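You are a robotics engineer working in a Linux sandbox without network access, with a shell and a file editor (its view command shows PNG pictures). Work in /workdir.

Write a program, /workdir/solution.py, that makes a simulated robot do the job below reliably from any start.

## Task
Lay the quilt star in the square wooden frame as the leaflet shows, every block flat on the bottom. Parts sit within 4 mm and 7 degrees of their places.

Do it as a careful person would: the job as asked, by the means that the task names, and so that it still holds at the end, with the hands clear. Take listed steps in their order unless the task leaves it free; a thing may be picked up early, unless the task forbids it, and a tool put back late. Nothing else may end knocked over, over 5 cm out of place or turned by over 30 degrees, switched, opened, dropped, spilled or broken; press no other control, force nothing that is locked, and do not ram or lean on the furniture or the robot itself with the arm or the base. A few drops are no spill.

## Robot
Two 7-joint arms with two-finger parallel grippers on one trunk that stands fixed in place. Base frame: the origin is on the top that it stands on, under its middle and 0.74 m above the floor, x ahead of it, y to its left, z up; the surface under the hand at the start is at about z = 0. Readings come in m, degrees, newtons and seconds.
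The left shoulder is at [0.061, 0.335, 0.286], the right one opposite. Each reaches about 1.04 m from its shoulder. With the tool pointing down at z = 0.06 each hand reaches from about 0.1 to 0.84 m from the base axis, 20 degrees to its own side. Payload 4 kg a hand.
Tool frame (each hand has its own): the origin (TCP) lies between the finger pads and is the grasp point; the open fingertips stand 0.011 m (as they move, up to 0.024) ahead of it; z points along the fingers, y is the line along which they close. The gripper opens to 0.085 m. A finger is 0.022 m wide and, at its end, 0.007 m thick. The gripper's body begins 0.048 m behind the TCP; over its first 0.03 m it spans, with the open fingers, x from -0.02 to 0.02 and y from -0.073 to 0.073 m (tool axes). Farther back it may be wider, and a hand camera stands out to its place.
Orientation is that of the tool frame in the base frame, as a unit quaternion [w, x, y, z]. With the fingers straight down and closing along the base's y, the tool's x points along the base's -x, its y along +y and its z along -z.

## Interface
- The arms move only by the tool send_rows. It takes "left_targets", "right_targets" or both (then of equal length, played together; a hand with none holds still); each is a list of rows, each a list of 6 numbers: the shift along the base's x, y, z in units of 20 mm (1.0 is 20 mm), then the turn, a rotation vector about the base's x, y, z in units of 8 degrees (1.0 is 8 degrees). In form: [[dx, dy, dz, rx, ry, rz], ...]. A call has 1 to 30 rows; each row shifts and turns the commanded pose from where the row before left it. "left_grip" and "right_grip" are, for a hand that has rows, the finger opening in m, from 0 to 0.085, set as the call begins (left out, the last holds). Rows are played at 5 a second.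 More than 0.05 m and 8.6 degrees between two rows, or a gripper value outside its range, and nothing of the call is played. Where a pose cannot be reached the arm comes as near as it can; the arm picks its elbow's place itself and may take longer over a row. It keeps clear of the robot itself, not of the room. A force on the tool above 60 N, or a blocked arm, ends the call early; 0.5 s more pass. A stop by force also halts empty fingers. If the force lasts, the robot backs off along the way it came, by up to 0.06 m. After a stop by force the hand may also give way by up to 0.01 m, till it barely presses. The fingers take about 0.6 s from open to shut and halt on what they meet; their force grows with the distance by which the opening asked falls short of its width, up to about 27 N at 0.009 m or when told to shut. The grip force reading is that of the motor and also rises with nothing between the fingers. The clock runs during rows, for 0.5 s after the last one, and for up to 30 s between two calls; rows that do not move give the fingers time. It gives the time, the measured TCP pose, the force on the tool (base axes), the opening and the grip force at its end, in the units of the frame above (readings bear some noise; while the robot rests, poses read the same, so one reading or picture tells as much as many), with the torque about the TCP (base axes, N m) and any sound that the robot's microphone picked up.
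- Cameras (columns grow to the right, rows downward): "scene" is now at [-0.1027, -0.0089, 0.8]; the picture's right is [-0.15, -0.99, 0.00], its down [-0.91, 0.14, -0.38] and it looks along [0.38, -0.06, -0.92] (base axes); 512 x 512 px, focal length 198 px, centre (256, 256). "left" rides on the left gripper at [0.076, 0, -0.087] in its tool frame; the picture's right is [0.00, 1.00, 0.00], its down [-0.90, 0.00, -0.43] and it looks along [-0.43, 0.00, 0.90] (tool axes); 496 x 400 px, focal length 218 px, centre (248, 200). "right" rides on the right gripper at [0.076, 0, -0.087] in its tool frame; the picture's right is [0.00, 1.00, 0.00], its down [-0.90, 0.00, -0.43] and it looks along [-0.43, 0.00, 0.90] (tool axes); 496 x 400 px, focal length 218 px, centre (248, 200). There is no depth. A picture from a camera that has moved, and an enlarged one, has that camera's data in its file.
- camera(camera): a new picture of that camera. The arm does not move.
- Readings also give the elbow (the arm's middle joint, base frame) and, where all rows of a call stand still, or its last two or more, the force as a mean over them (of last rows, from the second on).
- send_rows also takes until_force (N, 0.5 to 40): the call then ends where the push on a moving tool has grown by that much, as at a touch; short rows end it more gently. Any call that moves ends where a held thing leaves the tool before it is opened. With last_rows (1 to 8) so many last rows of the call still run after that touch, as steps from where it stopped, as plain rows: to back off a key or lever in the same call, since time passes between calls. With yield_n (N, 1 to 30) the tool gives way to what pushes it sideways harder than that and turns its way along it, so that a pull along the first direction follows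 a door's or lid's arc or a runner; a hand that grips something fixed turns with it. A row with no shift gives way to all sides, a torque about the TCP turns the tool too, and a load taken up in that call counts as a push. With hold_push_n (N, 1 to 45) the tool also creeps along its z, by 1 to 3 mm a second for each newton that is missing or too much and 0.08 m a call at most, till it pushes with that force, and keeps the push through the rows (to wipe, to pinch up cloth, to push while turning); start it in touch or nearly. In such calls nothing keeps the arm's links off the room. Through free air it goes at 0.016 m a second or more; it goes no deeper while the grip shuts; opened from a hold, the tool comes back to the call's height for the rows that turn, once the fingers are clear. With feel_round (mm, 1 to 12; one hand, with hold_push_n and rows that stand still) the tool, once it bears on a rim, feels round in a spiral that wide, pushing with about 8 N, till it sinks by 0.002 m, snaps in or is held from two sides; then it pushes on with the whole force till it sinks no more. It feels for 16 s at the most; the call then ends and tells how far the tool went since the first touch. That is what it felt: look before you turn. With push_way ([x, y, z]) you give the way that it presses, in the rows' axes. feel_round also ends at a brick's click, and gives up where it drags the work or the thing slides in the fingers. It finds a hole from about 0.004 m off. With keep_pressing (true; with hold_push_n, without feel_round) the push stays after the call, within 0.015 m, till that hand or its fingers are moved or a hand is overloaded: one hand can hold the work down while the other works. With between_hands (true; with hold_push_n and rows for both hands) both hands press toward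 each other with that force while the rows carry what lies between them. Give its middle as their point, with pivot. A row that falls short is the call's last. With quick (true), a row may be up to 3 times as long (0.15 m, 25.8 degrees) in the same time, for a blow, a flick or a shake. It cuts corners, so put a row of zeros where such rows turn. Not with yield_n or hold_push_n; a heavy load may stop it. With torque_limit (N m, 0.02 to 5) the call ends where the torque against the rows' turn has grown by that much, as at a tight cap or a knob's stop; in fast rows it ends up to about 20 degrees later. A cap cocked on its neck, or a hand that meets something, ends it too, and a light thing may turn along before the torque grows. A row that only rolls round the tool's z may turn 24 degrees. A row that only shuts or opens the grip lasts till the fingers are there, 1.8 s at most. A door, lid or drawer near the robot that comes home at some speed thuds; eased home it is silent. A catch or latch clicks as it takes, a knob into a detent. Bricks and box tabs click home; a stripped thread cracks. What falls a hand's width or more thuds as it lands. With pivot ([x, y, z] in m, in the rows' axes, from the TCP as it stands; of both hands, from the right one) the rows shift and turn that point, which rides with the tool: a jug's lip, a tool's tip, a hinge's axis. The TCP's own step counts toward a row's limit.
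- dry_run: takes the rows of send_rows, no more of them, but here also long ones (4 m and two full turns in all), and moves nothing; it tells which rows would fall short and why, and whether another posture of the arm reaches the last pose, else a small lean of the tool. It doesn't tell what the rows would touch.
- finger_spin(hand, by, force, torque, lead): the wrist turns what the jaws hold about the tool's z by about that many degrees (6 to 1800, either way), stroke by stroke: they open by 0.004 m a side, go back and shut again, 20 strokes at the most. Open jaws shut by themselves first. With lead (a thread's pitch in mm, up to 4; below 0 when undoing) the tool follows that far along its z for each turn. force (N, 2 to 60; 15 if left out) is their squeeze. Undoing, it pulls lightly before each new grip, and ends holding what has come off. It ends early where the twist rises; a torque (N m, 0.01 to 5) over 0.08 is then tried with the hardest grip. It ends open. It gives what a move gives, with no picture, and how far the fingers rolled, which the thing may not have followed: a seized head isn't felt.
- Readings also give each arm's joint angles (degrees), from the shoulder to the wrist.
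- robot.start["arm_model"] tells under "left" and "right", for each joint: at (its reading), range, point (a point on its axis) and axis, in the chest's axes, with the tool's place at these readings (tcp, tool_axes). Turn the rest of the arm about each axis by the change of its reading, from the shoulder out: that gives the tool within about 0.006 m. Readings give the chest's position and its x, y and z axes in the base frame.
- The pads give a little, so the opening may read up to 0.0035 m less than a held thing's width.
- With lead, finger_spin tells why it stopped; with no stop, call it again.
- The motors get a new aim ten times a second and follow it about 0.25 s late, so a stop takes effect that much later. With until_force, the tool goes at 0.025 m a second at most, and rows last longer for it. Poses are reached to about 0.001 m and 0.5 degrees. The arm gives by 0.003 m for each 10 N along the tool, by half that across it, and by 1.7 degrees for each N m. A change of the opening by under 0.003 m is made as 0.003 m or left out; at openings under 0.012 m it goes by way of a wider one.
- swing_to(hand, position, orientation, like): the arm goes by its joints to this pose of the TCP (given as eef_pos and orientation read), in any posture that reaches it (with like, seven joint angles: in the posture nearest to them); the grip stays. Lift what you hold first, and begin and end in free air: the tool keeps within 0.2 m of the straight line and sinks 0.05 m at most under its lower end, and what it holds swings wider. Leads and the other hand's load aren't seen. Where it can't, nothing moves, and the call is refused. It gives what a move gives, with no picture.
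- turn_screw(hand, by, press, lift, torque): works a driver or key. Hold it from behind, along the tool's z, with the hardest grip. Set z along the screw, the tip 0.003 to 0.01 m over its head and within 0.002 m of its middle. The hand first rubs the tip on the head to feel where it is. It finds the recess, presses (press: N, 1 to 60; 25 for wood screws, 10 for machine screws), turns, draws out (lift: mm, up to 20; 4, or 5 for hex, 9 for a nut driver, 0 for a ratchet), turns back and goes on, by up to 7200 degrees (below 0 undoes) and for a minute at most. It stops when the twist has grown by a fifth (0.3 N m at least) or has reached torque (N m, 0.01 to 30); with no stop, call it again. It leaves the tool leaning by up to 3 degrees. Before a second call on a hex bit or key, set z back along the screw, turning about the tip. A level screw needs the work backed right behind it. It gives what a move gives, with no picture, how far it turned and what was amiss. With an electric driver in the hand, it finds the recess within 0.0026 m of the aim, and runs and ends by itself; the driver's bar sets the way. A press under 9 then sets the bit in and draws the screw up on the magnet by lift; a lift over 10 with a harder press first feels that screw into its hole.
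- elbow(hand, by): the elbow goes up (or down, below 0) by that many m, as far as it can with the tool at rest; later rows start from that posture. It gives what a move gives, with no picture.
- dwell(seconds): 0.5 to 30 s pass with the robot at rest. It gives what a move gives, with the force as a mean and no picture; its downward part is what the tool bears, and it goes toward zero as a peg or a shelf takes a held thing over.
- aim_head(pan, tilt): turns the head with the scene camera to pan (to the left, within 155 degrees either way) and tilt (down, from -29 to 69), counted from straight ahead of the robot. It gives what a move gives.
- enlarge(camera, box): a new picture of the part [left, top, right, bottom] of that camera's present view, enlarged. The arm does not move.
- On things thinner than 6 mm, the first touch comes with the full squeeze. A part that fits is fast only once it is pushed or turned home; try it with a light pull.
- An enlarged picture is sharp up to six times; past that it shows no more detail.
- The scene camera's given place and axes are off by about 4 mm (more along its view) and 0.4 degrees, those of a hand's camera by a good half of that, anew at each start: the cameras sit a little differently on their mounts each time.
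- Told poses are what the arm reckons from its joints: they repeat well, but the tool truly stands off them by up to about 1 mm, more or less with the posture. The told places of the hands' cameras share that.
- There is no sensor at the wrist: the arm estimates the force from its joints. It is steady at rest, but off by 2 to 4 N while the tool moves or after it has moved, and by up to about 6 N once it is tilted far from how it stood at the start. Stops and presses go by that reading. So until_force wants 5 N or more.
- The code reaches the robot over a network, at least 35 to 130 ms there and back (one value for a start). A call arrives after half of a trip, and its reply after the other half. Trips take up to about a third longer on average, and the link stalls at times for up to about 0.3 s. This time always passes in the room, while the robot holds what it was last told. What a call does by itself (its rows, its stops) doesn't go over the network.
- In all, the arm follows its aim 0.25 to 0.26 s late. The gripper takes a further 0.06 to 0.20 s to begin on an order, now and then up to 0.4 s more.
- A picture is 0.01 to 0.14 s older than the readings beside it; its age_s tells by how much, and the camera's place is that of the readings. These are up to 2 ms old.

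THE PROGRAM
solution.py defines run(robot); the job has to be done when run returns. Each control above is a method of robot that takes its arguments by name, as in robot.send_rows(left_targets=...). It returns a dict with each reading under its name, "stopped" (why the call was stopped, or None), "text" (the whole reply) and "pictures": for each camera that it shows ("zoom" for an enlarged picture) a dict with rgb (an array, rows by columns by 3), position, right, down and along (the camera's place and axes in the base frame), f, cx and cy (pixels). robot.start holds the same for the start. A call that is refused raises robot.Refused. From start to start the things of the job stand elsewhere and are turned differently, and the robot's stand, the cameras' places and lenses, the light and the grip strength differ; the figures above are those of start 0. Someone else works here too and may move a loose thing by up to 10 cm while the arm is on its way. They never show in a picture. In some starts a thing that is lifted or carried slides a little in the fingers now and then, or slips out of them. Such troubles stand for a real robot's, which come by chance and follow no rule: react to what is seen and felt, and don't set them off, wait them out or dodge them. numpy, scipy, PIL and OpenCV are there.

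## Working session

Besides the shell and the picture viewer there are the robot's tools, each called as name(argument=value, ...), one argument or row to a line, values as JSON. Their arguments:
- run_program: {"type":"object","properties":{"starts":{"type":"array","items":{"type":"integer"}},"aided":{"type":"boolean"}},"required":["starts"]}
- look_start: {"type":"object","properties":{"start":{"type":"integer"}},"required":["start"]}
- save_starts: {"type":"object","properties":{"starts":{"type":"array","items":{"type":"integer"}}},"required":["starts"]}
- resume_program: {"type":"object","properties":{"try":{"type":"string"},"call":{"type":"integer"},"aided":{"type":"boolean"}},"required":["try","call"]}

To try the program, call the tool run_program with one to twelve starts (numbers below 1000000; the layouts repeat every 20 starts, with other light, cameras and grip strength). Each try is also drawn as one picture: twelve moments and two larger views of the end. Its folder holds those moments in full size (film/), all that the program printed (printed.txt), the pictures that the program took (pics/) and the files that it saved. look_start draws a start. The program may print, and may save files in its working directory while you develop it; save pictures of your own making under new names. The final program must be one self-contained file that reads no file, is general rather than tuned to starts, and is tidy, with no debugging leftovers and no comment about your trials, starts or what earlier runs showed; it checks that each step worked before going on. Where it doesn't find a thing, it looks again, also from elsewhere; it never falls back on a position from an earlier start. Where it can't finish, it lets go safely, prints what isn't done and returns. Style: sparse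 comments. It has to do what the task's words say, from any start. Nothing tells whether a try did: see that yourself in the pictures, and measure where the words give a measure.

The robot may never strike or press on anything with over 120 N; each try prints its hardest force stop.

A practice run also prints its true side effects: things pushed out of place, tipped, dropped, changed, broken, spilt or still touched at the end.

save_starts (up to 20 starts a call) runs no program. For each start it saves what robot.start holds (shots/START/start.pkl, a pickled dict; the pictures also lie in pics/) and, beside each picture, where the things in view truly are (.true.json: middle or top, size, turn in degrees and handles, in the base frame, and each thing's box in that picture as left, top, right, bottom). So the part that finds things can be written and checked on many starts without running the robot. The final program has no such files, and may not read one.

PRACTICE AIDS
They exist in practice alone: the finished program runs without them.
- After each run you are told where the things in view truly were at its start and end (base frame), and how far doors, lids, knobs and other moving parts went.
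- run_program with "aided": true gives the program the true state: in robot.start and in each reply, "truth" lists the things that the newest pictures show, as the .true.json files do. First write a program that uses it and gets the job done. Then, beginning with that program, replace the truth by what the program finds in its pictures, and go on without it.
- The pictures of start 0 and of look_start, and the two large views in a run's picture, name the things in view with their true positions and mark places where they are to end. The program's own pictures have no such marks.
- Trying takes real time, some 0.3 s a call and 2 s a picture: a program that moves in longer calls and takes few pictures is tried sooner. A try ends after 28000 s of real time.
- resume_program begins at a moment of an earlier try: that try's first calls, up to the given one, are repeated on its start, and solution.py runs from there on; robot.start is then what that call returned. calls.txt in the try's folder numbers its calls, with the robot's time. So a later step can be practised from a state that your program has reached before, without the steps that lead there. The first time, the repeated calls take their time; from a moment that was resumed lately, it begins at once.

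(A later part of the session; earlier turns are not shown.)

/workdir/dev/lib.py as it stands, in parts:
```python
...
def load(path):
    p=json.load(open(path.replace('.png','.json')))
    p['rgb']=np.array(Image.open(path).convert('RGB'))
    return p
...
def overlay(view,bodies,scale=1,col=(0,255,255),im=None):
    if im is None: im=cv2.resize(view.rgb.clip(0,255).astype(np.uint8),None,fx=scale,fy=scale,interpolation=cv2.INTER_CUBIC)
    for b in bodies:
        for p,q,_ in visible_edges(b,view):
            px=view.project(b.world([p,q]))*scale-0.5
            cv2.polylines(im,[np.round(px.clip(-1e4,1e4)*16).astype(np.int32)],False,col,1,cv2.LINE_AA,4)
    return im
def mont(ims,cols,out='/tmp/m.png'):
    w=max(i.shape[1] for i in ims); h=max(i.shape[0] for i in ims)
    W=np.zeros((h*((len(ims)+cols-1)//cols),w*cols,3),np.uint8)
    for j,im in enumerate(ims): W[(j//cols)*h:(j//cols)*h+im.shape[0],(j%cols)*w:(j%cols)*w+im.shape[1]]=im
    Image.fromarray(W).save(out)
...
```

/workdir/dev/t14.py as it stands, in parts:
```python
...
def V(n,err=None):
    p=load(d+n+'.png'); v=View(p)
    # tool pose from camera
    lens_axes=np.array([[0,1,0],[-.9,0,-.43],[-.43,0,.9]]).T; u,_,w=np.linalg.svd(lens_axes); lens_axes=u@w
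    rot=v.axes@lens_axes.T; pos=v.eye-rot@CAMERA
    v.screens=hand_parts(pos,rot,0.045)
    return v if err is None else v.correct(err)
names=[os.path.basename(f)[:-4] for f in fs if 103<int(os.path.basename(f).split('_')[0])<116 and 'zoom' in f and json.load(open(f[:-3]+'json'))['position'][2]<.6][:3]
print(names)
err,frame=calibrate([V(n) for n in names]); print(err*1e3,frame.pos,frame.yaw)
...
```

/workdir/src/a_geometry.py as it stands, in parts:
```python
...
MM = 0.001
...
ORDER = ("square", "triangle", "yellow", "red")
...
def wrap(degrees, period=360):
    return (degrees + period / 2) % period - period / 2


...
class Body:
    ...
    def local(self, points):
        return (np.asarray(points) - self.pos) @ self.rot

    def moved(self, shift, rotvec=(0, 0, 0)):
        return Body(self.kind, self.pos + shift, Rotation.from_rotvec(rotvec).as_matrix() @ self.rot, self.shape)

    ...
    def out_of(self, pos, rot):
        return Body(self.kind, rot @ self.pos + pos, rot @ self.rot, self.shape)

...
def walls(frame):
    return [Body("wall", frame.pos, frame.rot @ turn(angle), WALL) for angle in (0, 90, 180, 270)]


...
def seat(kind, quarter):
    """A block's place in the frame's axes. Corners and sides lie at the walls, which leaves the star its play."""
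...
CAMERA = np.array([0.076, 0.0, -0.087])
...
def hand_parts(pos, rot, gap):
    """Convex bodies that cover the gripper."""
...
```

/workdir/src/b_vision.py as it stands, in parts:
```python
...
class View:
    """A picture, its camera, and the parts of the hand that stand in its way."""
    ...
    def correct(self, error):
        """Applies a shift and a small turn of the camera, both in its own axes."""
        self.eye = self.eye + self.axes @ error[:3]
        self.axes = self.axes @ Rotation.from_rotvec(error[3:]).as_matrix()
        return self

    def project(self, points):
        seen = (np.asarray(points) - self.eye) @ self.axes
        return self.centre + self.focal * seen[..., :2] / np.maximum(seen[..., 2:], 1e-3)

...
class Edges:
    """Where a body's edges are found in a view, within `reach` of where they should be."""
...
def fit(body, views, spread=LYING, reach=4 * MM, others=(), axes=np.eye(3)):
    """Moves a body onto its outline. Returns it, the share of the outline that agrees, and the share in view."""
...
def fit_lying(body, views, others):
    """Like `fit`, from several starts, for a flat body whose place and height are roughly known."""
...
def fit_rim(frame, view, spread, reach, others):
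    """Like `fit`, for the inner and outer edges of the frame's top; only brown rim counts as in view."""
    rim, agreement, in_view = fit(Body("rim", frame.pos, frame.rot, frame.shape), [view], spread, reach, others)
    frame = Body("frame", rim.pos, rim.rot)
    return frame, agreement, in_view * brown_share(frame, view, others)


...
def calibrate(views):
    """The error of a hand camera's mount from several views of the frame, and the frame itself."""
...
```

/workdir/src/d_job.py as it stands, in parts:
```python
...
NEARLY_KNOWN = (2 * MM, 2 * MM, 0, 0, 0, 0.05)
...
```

```bash
cd /workdir && python3 - <<'E'
s=open('dev/t14.py').read()
a=s.index("names=[os"); b=s.index("print(names)")
s=s[:a]+"names=['115_zoom','118_zoom','121_zoom']\n"+s[b:]
s+='''
print('chain')
b=None
for n in ['371_zoom','431_zoom']:
    v=V(n,err)
    fr=fit_rim(frame,v,(0.004,0.004,0.001,0,0,0.03),5*MM,[x.out_of(frame.pos,frame.rot) for x in S.values()])[0]
    B={k:x.out_of(fr.pos,fr.rot) for k,x in S.items()}
    nom=B.pop(('triangle',3)); 
    for dx in (-2,-1,0,1):
        st=nom.moved(nom.rot[:,0]*dx*MM)
        f,a,iv=fit(st,[v],NEARLY_KNOWN,3*MM,list(B.values())+walls(fr))
        print(n,dx,(nom.local(f.pos)*1e3).round(1),round(wrap(f.yaw-nom.yaw),1),round(a,2),round(iv,2))
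vs=[V(n,err) for n in ('439_zoom','442_zoom','445_zoom')]
o=list(B.values())+walls(fr)
f,a,iv=fit_lying(nom,vs,o); print('three',(nom.local(f.pos)*1e3).round(1),round(wrap(f.yaw-nom.yaw),1),round(a,2),round(iv,2))
f,a,iv=fit(nom,vs,NEARLY_KNOWN,3*MM,o); print('three',(nom.local(f.pos)*1e3).round(1),round(wrap(f.yaw-nom.yaw),1),round(a,2),round(iv,2))
ims=[]
for vv in [V('371_zoom',err),v]+vs:
    im=overlay(vv,[nom],6); e=Edges(nom,vv,3*MM,o)
    for p in e.pixels: cv2.circle(im,tuple(np.round(p*6).astype(int)),3,(255,0,0),-1)
    c=np.round(vv.project(nom.pos)*6).astype(int); im=np.pad(im,((400,400),(400,400),(0,0)))
    ims.append(im[c[1]+100:c[1]+700,c[0]+100:c[0]+700])
mont(ims,3)
'''
open('dev/t14.py','w').write(s)
E
python3 dev/t14.py
```

```text
['093_zoom', '094_left', '110_zoom', '115_zoom', '118_zoom', '121_zoom']
['115_zoom', '118_zoom', '121_zoom']
[-0.84015748 -1.10578523 -3.14406901  0.54491346  2.68476278  1.33976469] [0.41930093 0.04541093 0.011     ] 86.3493774287867
371_zoom ('square', 0) [ 0.1 -0.   0. ] -0.2 1.0 0.74
371_zoom ('square', 1) [ 0.  -0.2  0. ] 0.3 1.0 0.73
371_zoom ('square', 2) [-1.3 -0.4  0. ] -0.2 0.92 1.0
371_zoom ('square', 3) [-1.2  0.4  0. ] 0.2 0.84 0.86
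371_zoom ('triangle', 0) [-0.6 -0.5  0. ] 0.2 0.89 1.0
371_zoom ('triangle', 1) [ 1.2 -0.3  0. ] 0.4 0.95 0.67
371_zoom ('triangle', 2) [-1.9 -0.1  0. ] 0.0 0.7 0.62
371_zoom ('triangle', 3) [-0.2  0.1  0. ] -0.1 1.0 0.53
371_zoom ('yellow', 0) [-0.3 -0.4  0. ] 0.7 1.0 0.75
371_zoom ('yellow', 1) [0.6 0.4 0. ] 0.2 0.23 1.0
371_zoom ('yellow', 2) [ 1.5 -1.8  0. ] 0.6 0.92 1.0
371_zoom ('yellow', 3) [-0.5  0.8  0. ] -0.2 1.0 1.0
431_zoom ('square', 0) [ 0.  -0.1  0. ] -0.1 1.0 0.74
431_zoom ('square', 1) [-0.  0.  0.] 0.3 1.0 0.73
431_zoom ('square', 2) [-1.3 -0.4  0. ] -0.3 0.79 1.0
431_zoom ('square', 3) [-1.   0.2  0. ] 0.1 0.78 0.94
431_zoom ('triangle', 0) [-0.9 -0.5  0. ] 0.2 0.95 1.0
431_zoom ('triangle', 1) [ 0.5 -0.4  0. ] 0.2 1.0 0.66
431_zoom ('triangle', 2) [ 0.1 -0.3  0. ] 0.0 0.66 0.59
431_zoom ('triangle', 3) [-0.2 -0.1  0. ] -0.1 1.0 0.52
431_zoom ('yellow', 0) [-0.4 -0.5  0. ] 0.7 1.0 0.75
431_zoom ('yellow', 1) [0.6 0.1 0. ] 0.4 0.98 1.0
431_zoom ('yellow', 2) [ 1.6 -1.7  0. ] 0.9 0.96 1.0
431_zoom ('yellow', 3) [-0.5  0.6  0. ] -0.2 1.0 1.0
chain
371_zoom -2 [-0.2  0.1  0. ] -0.1 1.0 0.53
371_zoom -1 [-0.2  0.1  0. ] -0.1 1.0 0.53
371_zoom 0 [-0.2  0.1  0. ] -0.1 1.0 0.53
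371_zoom 1 [-0.2  0.1  0. ] -0.1 1.0 0.53
431_zoom -2 [-0.2 -0.1  0. ] -0.1 1.0 0.52
431_zoom -1 [-0.2 -0.1  0. ] -0.1 1.0 0.52
431_zoom 0 [-0.2 -0.1  0. ] -0.1 1.0 0.52
431_zoom 1 [-0.2 -0.1  0. ] -0.1 1.0 0.52
three [-0.5  0.6  0.7] -0.1 0.91 0.88
three [-0.2  0.4  0. ] -0.2 0.88 0.87
```

View /tmp/m.png

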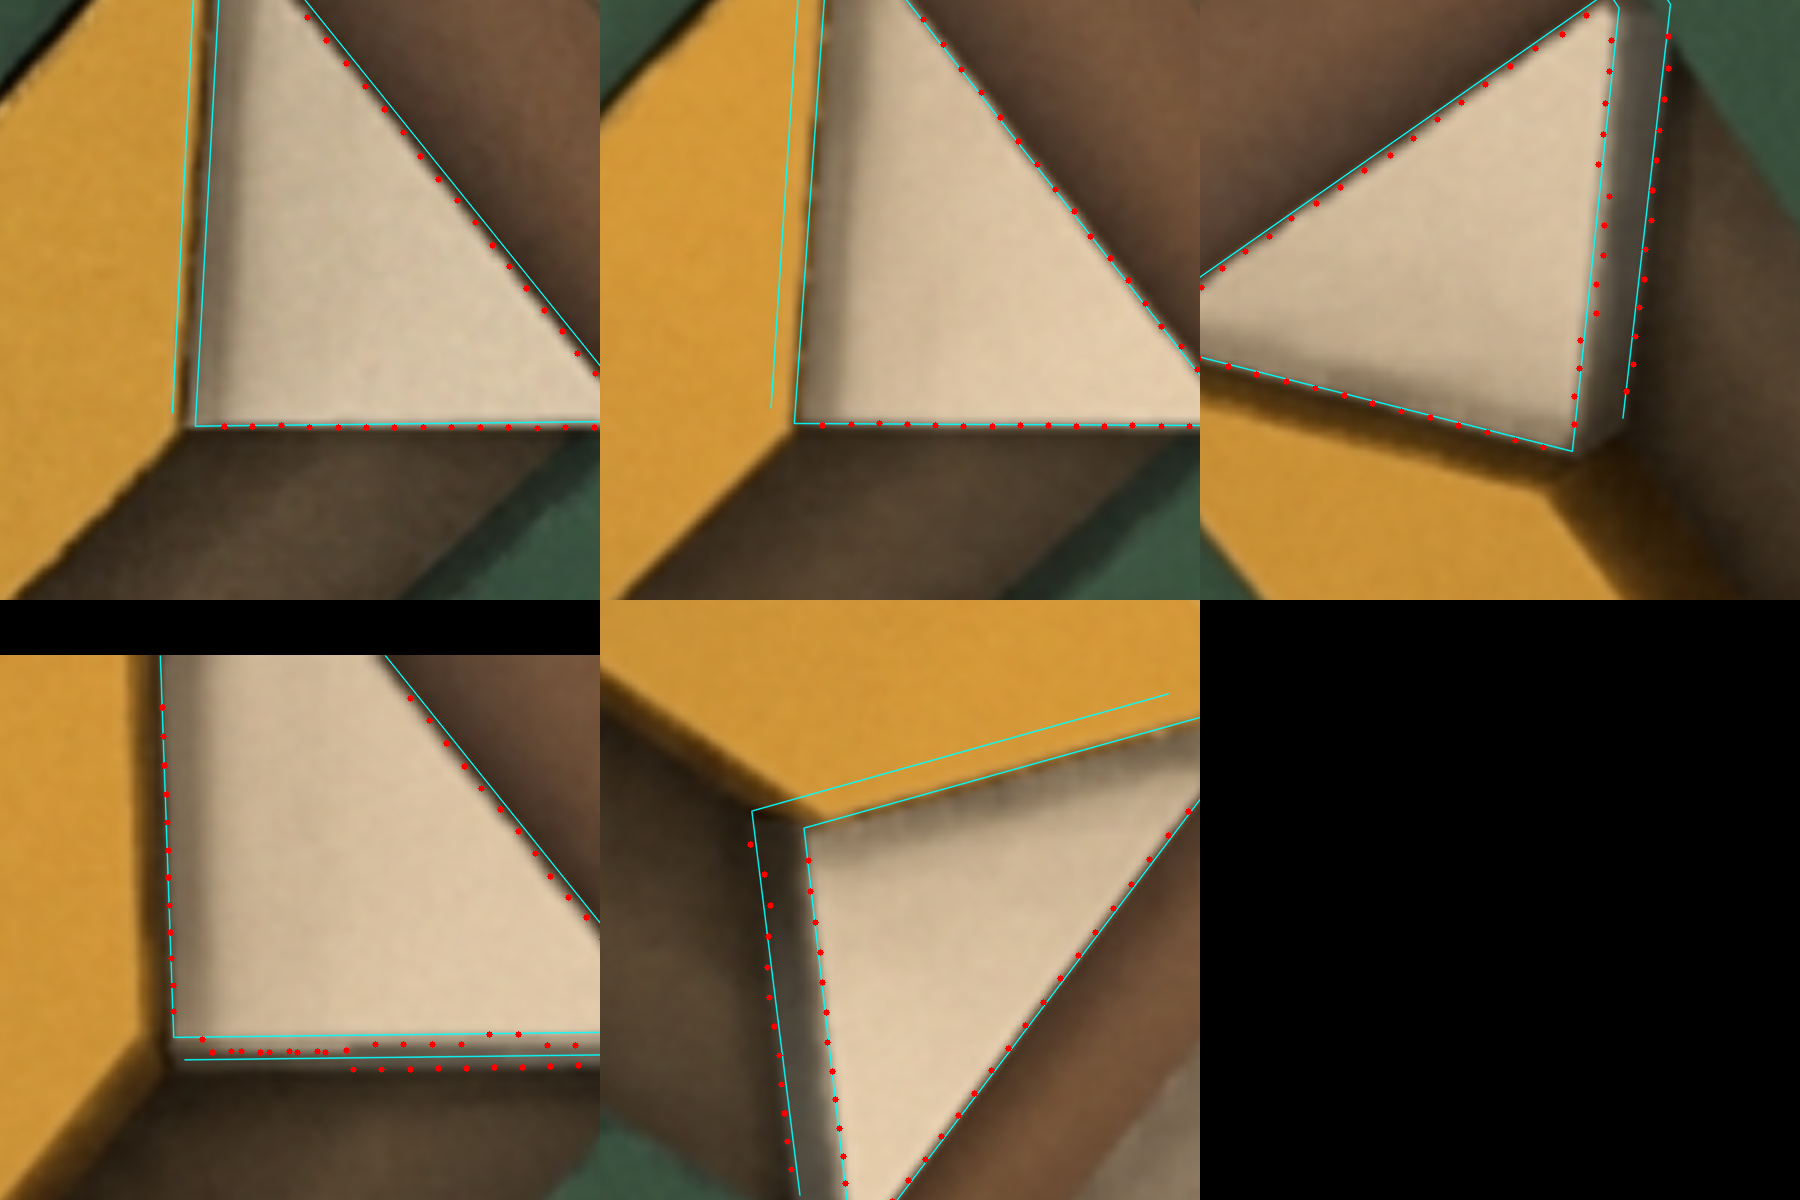

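```bash
cd /workdir && sed -i "s/nom=B.pop(('triangle',3))/nom=B.pop(('triangle',2))/; s/for dx in (-2,-1,0,1)/for dx in (-3,-2,-1,0,1)/" dev/t14.py && python3 dev/t14.py | sed -n '/chain/,$p'
```

```text
chain
371_zoom -3 [-4.3 -0.2  0. ] -0.0 0.71 0.78
371_zoom -2 [-1.7 -0.1  0. ] 0.1 0.85 0.53
371_zoom -1 [-1.6 -0.1  0. ] 0.1 0.85 0.53
371_zoom 0 [-1.9 -0.1  0. ] 0.0 0.7 0.62
371_zoom 1 [-0.2 -0.2  0. ] -0.0 0.67 0.6
431_zoom -3 [-3.  -0.3  0. ] 0.0 0.94 0.61
431_zoom -2 [-2.9 -0.3  0. ] 0.1 0.94 0.61
431_zoom -1 [-2.9 -0.3  0. ] 0.1 0.92 0.61
431_zoom 0 [ 0.1 -0.3  0. ] 0.0 0.66 0.59
431_zoom 1 [ 0.  -0.3  0. ] 0.2 0.66 0.59
three [-3.5 -0.5  0.8] 0.1 0.92 1.0
three [-3.6 -0.6  0. ] 0.0 0.93 1.0
```

View /tmp/m.png

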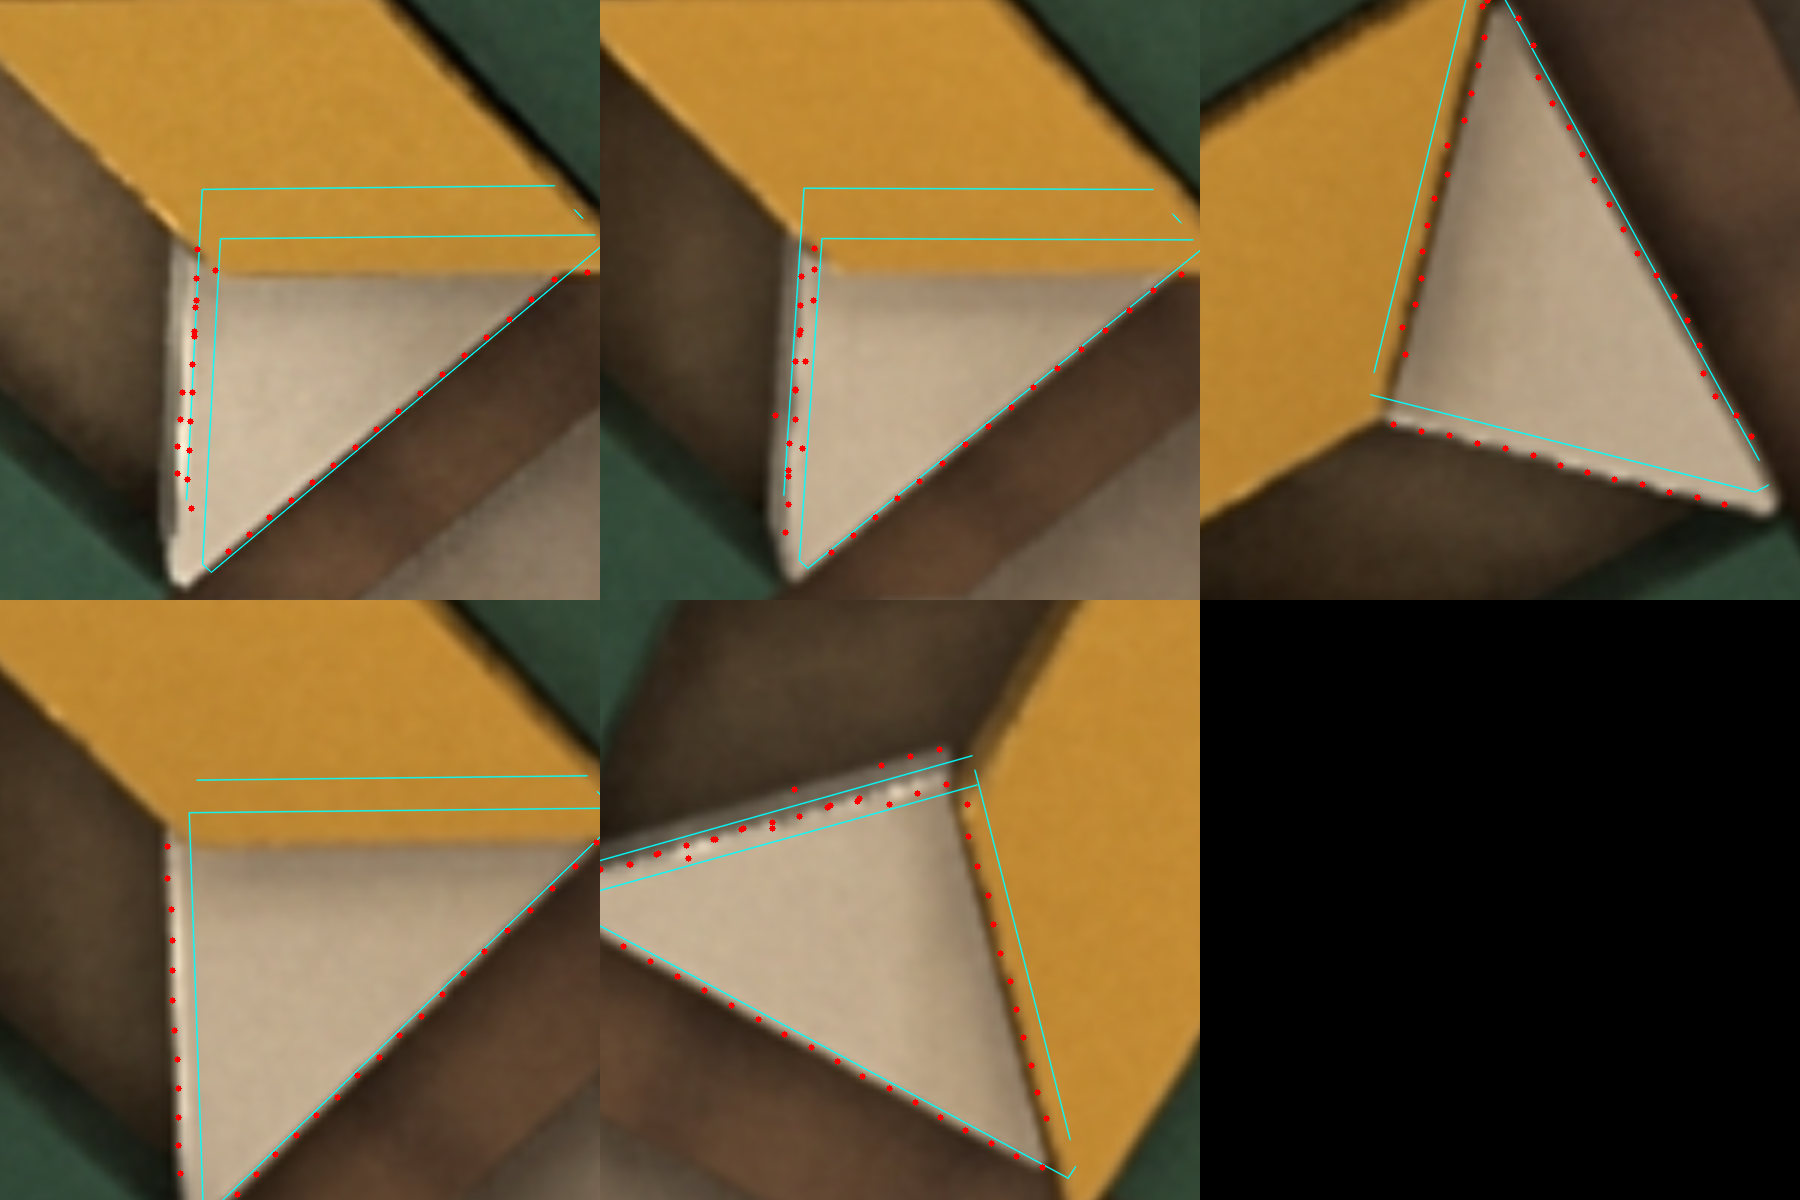

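```bash
cd /workdir && cat > dev/t15.py <<'E'
import sys; sys.path.insert(0,'/workdir/dev')
from lib import *
d='runs/020_start113/pics/'
fs=sorted(glob.glob(d+'*.png'), key=lambda f:int(os.path.basename(f).split('_')[0]))
def V(n,err=None):
    p=load(d+n+'.png'); v=View(p)
    lens_axes=np.array([[0,1,0],[-.9,0,-.43],[-.43,0,.9]]).T; u,_,w=np.linalg.svd(lens_axes); lens_axes=u@w
    rot=v.axes@lens_axes.T; pos=v.eye-rot@CAMERA
    v.screens=hand_parts(pos,rot,0.045)
    return v if err is None else v.correct(err)
N=[os.path.basename(f)[:-4] for f in fs]
hand=[n for n in N if 'zoom' in n and json.load(open(d+n+'.json'))['position'][2]<.6]
eR,frame=calibrate([V(n) for n in ['115_zoom','118_zoom','121_zoom']])
eL,fl=calibrate([V(n) for n in hand[:3]]); print(eL*1e3,fl.pos,fl.yaw,frame.pos,frame.yaw)
print([n for n in N if 200<int(n[:3])<372])
S={(k,q):seat(k,q) for k in ORDER[:3] for q in range(4)}
ims=[]
for n in hand:
    p=json.load(open(d+n+'.json'))
    if not (200<int(n[:3])<372 and p['position'][2]>0.23): continue
    err=eR if n=='371_zoom' or int(n[:3])<260 else eL
    v=V(n,err)
    fr,a,iv=fit_rim(frame,v,(0.004,0.004,0.001,0,0,0.03),5*MM,[b.out_of(frame.pos,frame.rot) for b in S.values()])
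    B={k:b.out_of(fr.pos,fr.rot) for k,b in S.items()}
    print(n,'frame',(fr.pos*1e3).round(1),round(fr.yaw,1),round(a,2))
    for k in [('triangle',2),('square',2),('square',1),('yellow',2)]:
        b=B[k]; o=[x for x in B.values() if x is not b and x.kind!='yellow']+walls(fr)
        f,a,iv=max((fit(b.moved(b.rot[:,0]*dx*MM),[v],NEARLY_KNOWN,3*MM,o) for dx in (-3,0,3)),key=evidence)
        print('   ',k,(b.local(f.pos)*1e3).round(1),round(wrap(f.yaw-b.yaw),1),round(a,2),round(iv,2))
    ims.append(overlay(v,list(B.values()),2))
mont(ims[-4:],2)
E
python3 dev/t15.py; sed -n 296,333p runs/020_start113/calls.txt | awk '{printf "%s:%s:%s ", $1, $2, substr($4,1,2)}'
```

```text
[ 1.98604006  0.04801163 -2.23636477 -0.45156297 -2.07627017 -1.17573233] [0.41825487 0.04524454 0.011     ] 86.21049203344894 [0.41930093 0.04541093 0.011     ] 86.3493774287867
['210_zoom', '216_zoom', '219_zoom', '226_zoom', '227_left', '241_zoom', '243_zoom', '244_zoom', '245_zoom', '250_zoom', '253_zoom', '265_zoom', '269_zoom', '275_zoom', '276_left', '293_zoom', '296_zoom', '303_zoom', '304_left', '318_zoom', '321_zoom', '328_zoom', '329_left', '344_zoom', '347_zoom', '353_zoom', '354_left', '371_zoom']
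210_zoom frame [419.   45.7  10.8] 86.5 0.96
    ('triangle', 2) [ 0.5 -0.4  0. ] 0.3 0.93 1.0
    ('square', 2) [-1.1 -0.2  0. ] -0.2 0.89 0.9
    ('square', 1) [0.1 0.  0. ] -0.0 0.98 0.9
    ('yellow', 2) [-3. -0.  0.] 0.0 0.0 1.0
241_zoom frame [419.5  43.2  10.9] 86.3 0.84
    ('triangle', 2) [0.7 0.3 0. ] -0.1 0.98 1.0
    ('square', 2) [-1.5 -0.1  0. ] -0.1 1.0 1.0
    ('square', 1) [-0.  -0.7  0. ] 0.1 1.0 1.0
    ('yellow', 2) [-3.9 -1.1  0. ] -0.0 0.34 1.0
293_zoom frame [418.   45.4  11.5] 86.2 0.92
    ('triangle', 2) [0.3 0.  0. ] 0.1 0.95 1.0
    ('square', 2) [-1.4 -0.4  0. ] -0.1 1.0 1.0
    ('square', 1) [-0.2 -0.4  0. ] 0.2 0.96 0.9
    ('yellow', 2) [-3. -0.  0.] 0.0 0.0 1.0
318_zoom frame [418.4  44.9  11. ] 86.3 0.87
    ('triangle', 2) [0.5 0.2 0. ] 0.2 1.0 1.0
    ('square', 2) [-1.7 -0.5  0. ] -0.3 1.0 0.86
    ('square', 1) [-0.  -0.6  0. ] 0.2 1.0 1.0
    ('yellow', 2) [-3.  0.  0.] 0.0 0.0 1.0
344_zoom frame [418.3  45.   11.5] 86.3 0.84
    ('triangle', 2) [-2.9 -0.2  0. ] -0.1 0.79 1.0
    ('square', 2) [-1.6 -0.   0. ] -0.1 0.98 0.89
    ('square', 1) [-0.  -0.6  0. ] 0.2 1.0 1.0
    ('yellow', 2) [ 1.5 -1.5  0. ] 0.7 1.0 1.0
371_zoom frame [418.9  47.   11.9] 86.1 0.88
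    ('triangle', 2) [-4.4 -0.2  0. ] -0.1 0.65 1.0
    ('square', 2) [-1.3 -0.4  0. ] -0.2 0.92 1.0
    ('square', 1) [ 0.  -0.2  0. ] 0.5 0.98 1.0
    ('yellow', 2) [ 1.4 -1.8  0. ] 0.5 0.94 1.0
296:409.0:se 297:409.8:se 298:410.6:se 299:412.2:se 300:413.8:se 301:416.2:se 302:418.2:se 303:419.2:se 304:420.6:se 305:420.7:dr 306:422.5:se 307:422.6:en 308:422.9:dr 309:425.4:se 310:425.5:en 311:427.0:se 312:428.2:se 313:429.2:se 314:429.3:dr 315:433.9:se 316:434.0:en 317:434.2:ca 318:435.0:se 319:436.2:se 320:437.0:se 321:438.6:se 322:440.0:se 323:441.6:se 324:442.4:se 325:443.2:se 326:444.0:se 327:444.8:se 328:446.4:se 329:447.9:se 330:449.3:se 331:449.4:dr 332:451.2:se 333:451.3:en 
```

View /tmp/m.png

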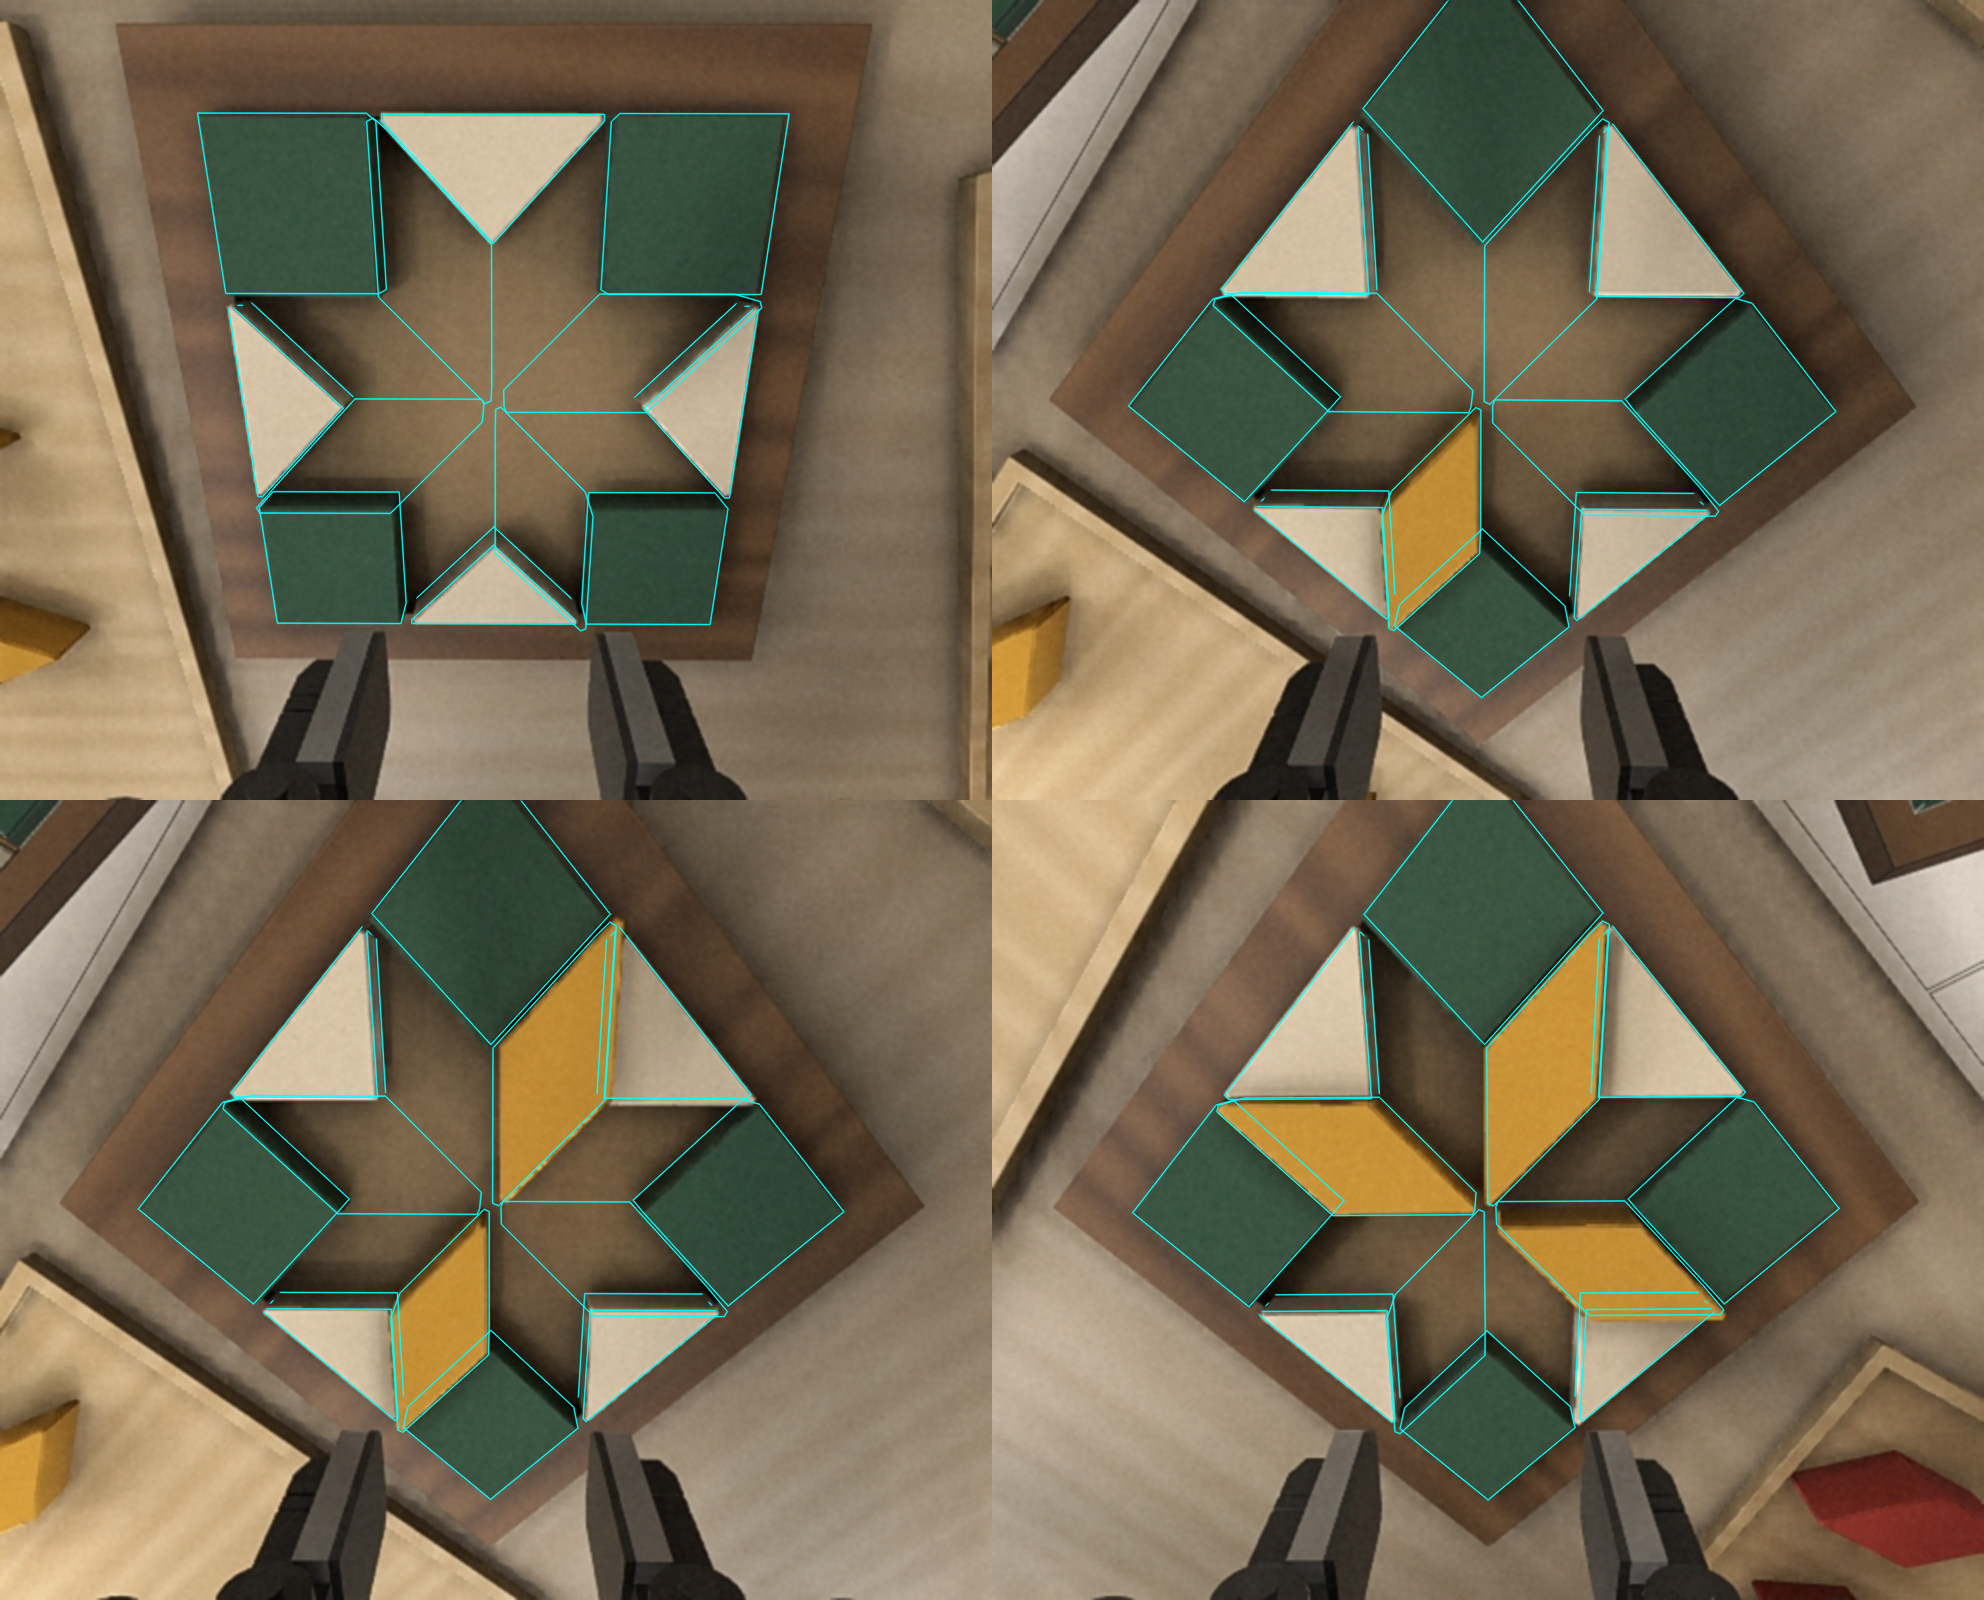

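```bash
cd /workdir && ls -d runs/01[1-9]_* | tr '\n' ' '; echo; sed -n 1,75p runs/019_start102/log.txt | cut -c1-170
```

```text
runs/011_start0 runs/011_start2 runs/011_start3 runs/011_start4 runs/011_start5 runs/011_start7 runs/012_start0 runs/012_start10 runs/012_start6 runs/012_start7 runs/012_start8 runs/012_start9 runs/013_start1 runs/014_start11 runs/014_start12 runs/014_start13 runs/014_start14 runs/014_start15 runs/014_start16 runs/015_start11 runs/015_start14 runs/015_start16 runs/015_start17 runs/015_start18 runs/015_start19 runs/016_start11 runs/017_start20 runs/017_start23 runs/017_start25 runs/017_start27 runs/017_start31 runs/017_start34 runs/018_start23 runs/019_start100 runs/019_start101 runs/019_start102 runs/019_start103 runs/019_start104 runs/019_start105 runs/019_start106 runs/019_start107 runs/019_start108 runs/019_start109 

  go l 1.4 aim [375.4 -11.2 210.0] err [-0.1 0.2 -0.5] [0.1 0.0 -0.0] F (-0.7,0,0.5) gap 0.0851 j7 131.5 el [19.6 20.2 66.3]  
  go r 3 aim [380.0 -338.7 210.0] err [-0.5 0.2 0.6] [0.0 -0.0 0.0] F (2.9,3.2,-0.1) gap 0.0851 j7 128.2 el [19.4 -58.0 59.7]  
swing right 10.4 [490.3 -430.1 170.5] None (-12.5,26.2,1.2,99.5,-0.8,54.2,1)
swing left 17.8 [210.1 620.4 179.9] None (-60.5,12.4,2.8,118.8,-0.8,49,1.1)
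survey frames (([336.5 -167.5 4.8],95.2,0.84))
   noted square [397.4 185.3 10.0] 2.4 1
   noted square [321.2 146.8 11.1] 28.3 1
   noted square [185.1 23.2 9.4] 70.3 1
   noted square [493.0 171.4 12.3] -1.7 0.8
   noted triangle [377.8 -512.9 10.7] -91.6 0.98
   noted triangle [474.7 -518.5 10.1] 40.6 0.93
   noted yellow [419.6 58.9 13.0] 91 1
   noted yellow [321.1 39.1 14.2] 119.6 1
   noted yellow [121.0 184.5 12.8] 119 0.93
   noted yellow [494.9 59.1 14.2] 88.4 0.91
   noted red [391.2 -427.4 17.1] 98.8 1
   noted red [315.8 -388.1 16.9] 90.4 1
   noted red [239.8 -392.5 17.4] 95.4 1
   noted red [467.0 -378.4 17.9] 91.7 0.89
choose square [397.4 185.3 10.0] 2 0 ((0.7,0.7,0.7,0.7),(0.7,0.7,0.7,0.7),(0.7,0.7,0.7,0.7),(0.7,0.7,0.7,0.7))
  go l 35.9 aim [314.6 -179.7 200.0] err [-0.6 -1.1 0.4] [0.4 -0.1 0.1] F (0.4,0.1,-1.3) gap 0.0851 j7 -108.9 el [26.4 11.8 58.7]  
  go l 39.1 aim [324.3 -145.7 160.0] err [-0.5 -1.2 1.1] [-0.1 -0.4 0.0] F (-0.4,-0.8,-0.1) gap 0.0851 j7 -29.3 el [32.8 15.5 55.9]  
  elbow l 0.05 [23.5 12.3 60.8] [-0.6 -1.2 1.3]
  go l 44.6 aim [358.3 -155.4 200.0] err [-0.7 -0.7 0.4] [-0.1 0.2 0.0] F (-0.3,-0.7,-0.4) gap 0.0851 j7 74 el [29.5 14.4 58.1]  
calibrated left [-1.2 -3.3 -4.5 -0.3 -1.9 -0.8] [-9.3 -5.8 0.0]
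take left [388.2 179.6 10.0] 2 slant 0 cost 0.7 open 0.055
  go l 51 aim [388.2 179.6 66.5] err [-0.1 -1.8 0.1] [0.0 -0.1 -0.3] F (-0.4,-0.4,-0.1) gap 0.0552 j7 -27.7 el [25.3 24.9 65.1]  
  look [3.3 0.1 5.6] -0.5 foot 7.1 1 1
  go l 52.6 aim [390.9 179.7 51.0] err [-0.6 -1.8 0.3] [0.1 0.0 -0.2] F (-1.3,-1.5,0.1) gap 0.0552 j7 -27.2 el [26.7 24.4 64.2]  
  go l 54.1 aim [391.4 181.2 38.1] err [-0.6 -1.9 -0.2] [0.0 0.0 -0.2] F (-1,-0.4,0.6) gap 0.0552 j7 -27 el [27.8 24.0 63.5]  
  go l 55.6 aim [391.4 181.2 38.1] err [-1.0 -1.8 -0.3] [0.0 0.0 -0.2] F (-1.2,-0.3,0.8) gap 0.0451 j7 -27 el [27.7 24.0 63.5]  
lay square 0 (((-2.5,-2.5),10),((0,0),3))
  go l 59.9 aim [269.3 -123.6 61.8] err [-0.9 -1.2 -0.2] [0.0 -0.2 0.2] F (-0.6,-1.6,0.5) gap 0.0451 j7 2.4 el [24.5 10.2 58.8]  
  held [1.1 -0.7 -0.5] [0.0 -0.1 0.1] 1
  frame [0.0 -0.2 -0.2] 0.07 1 0.39
  go l 61 aim [268.5 -122.8 61.1] err [-1.2 -2.0 0.4] [0.0 -0.2 -0.0] F (-0.6,-1,-0.2) gap 0.0451 j7 2.2 el [24.4 10.2 58.8]  
  go l 62.3 aim [268.5 -122.8 55.6] err [-1.1 -1.5 -0.2] [0.0 -0.2 -0.0] F (-1.1,-1.4,-0.4) gap 0.0451 j7 2 el [24.5 10.0 58.5]  
    miss [1.0 1.5 0.2 0.0]
  go l 63.1 aim [269.5 -121.4 55.7] err [-0.7 -1.6 0.1] [0.0 -0.2 -0.0] F (-1.6,-1.8,-0.8) gap 0.0451 j7 2.2 el [24.6 10.1 58.6]  
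    miss [-0.4 0.2 -0.2 0.0]
  go l 64.7 aim [266.8 -119.2 48.2] err [-0.6 -1.6 -0.1] [-0.0 -0.3 -0.1] F (0.7,-1.3,-0.8) gap 0.0451 j7 1.5 el [24.6 9.8 58.4]  
    miss [-0.5 0.3 -0.0 0.1]
  go l 65.5 aim [266.3 -118.9 48.2] err [-0.1 -1.9 -0.0] [0.0 -0.2 -0.2] F (0.9,-1.4,-0.6) gap 0.0451 j7 1.6 el [24.6 9.8 58.4]  
    miss [-0.5 0.3 -0.1 0.1]
  go l 66.3 aim [265.9 -118.6 48.1] err [0.2 -2.2 0.1] [0.0 -0.4 -0.2] F (2.7,-1.2,-0.3) gap 0.0451 j7 1.5 el [24.5 9.8 58.4]  
    miss [-0.4 0.3 -0.1 0.0]
  go l 67.2 aim [265.5 -118.4 48.0] err [0.2 -2.1 0.4] [-0.1 -0.4 -0.2] F (2.2,-2.4,-1) gap 0.0451 j7 1.4 el [24.5 9.8 58.4]  
    miss [-0.0 0.0 -0.3 0.0]
  go l 69 aim [265.5 -118.4 42.5] err [-0.2 -2.2 3.6] [0.0 -0.2 -0.2] F (1.7,-0.7,0.8) gap 0.0451 j7 1.4 el [24.6 9.7 58.3] stopped in row 5 (left hand): the force on the
  down [-0.0 0.4 1.0] -0 False
  go l 70 aim [265.3 -120.6 46.1] err [-0.5 0.1 -0.3] [0.0 0.0 0.0] F (-0.4,0.5,0.5) gap 0.0524 j7 1.3 el [24.6 9.6 58.3]  
  go l 71.5 aim [265.2 -120.6 70.1] err [0.1 0.2 -0.2] [-0.0 0.0 -0.0] F (-1,-1.1,-2.5) gap 0.0524 j7 2.2 el [24.1 10.8 59.5]  
  go l 73.4 aim [325.2 -148.6 160.0] err [-0.3 1.1 0.2] [-0.2 0.2 -0.0] F (-0.8,-0.6,-1.8) gap 0.0524 j7 11.5 el [25.3 12.9 60.1]  
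  frame [-0.7 0.4 -0.3] 0.01 1 0.91
   seen (square,0) [-0.1 -0.0] 0
choose square [175.9 17.4 9.4] 70 2 ((0,0,0),(0,0,0),(0,0,0))
take left [175.9 17.4 9.4] 250 slant 0 cost 0 open 0.055
  go l 76.2 aim [175.9 17.4 65.9] err [-0.4 1.6 -0.8] [-0.1 0.1 0.1] F (-0.7,-1.5,0) gap 0.0552 j7 11.9 el [20.3 17.2 64.8]  
  look [3.8 0.5 -0.0] -0.6 foot 0.9 1 1
  go l 77.8 aim [179.9 18.3 45.0] err [-0.2 0.6 -0.1] [-0.1 0.2 0.4] F (0.1,-0.5,0.8) gap 0.0552 j7 10.5 el [21.0 15.3 63.7]  
  go l 79.2 aim [180.1 17.9 32.5] err [-0.7 1.1 0.2] [-0.1 0.1 0.4] F (-0.9,-1.8,1) gap 0.0552 j7 9.1 el [21.0 14.1 63.1]  
  go l 80.7 aim [180.1 17.9 32.5] err [-0.7 1.1 0.3] [-0.1 0.2 0.4] F (-0.9,-1.7,1) gap 0.0451 j7 9.1 el [21.0 14.1 63.1]  
lay square 2 (((-2.5,-2.5),10),((0,0),3))
  go l 84.8 aim [384.5 -221.8 71.5] err [-0.7 0.3 0.6] [-0.2 -0.3 0.2] F (-0.3,-0.8,0.4) gap 0.0451 j7 14.8 el [29.1 5.5 50.4]  
  held [0.3 -0.5 -0.5] [-0.0 -0.1 0.1] 1
  frame [-0.1 0.8 -0.1] 0.05 0.88 0.55
  go l 86 aim [383.9 -220.7 71.2] err [0.3 0.6 0.4] [-0.2 -0.1 0.0] F (0.2,-1.5,-0.3) gap 0.0451 j7 14.8 el [29.2 5.5 50.5]  
  go l 87.8 aim [383.9 -220.7 56.7] err [-0.6 0.8 -0.4] [-0.1 -0.1 0.0] F (0.6,-1.7,0.6) gap 0.0451 j7 14.5 el [29.4 5.2 49.9]  
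    miss [0.6 -0.8 0.4 -0.0]
  go l 88.6 aim [384.5 -221.4 57.0] err [0.1 1.1 -0.5] [-0.2 -0.1 0.1] F (0.3,-1.5,0.2) gap 0.0451 j7 14.7 el [29.4 5.2 49.8]  
    miss [-0.7 -0.3 0.2 -0.0]
  go l 89.4 aim [383.8 -221.7 57.2] err [-0.6 1.4 -0.3] [-0.1 -0.1 0.1] F (0.9,-1.7,-0.1) gap 0.0451 j7 14.5 el [29.3 5.2 49.9]  
    miss [0.7 -0.4 -0.2 -0.0]
  go l 90.2 aim [384.5 -222.0 57.0] err [-0.5 0.8 -0.4] [-0.1 -0.1 0.2] F (0.6,-0.3,-1.2) gap 0.0451 j7 14.7 el [29.4 5.1 49.7]  
```

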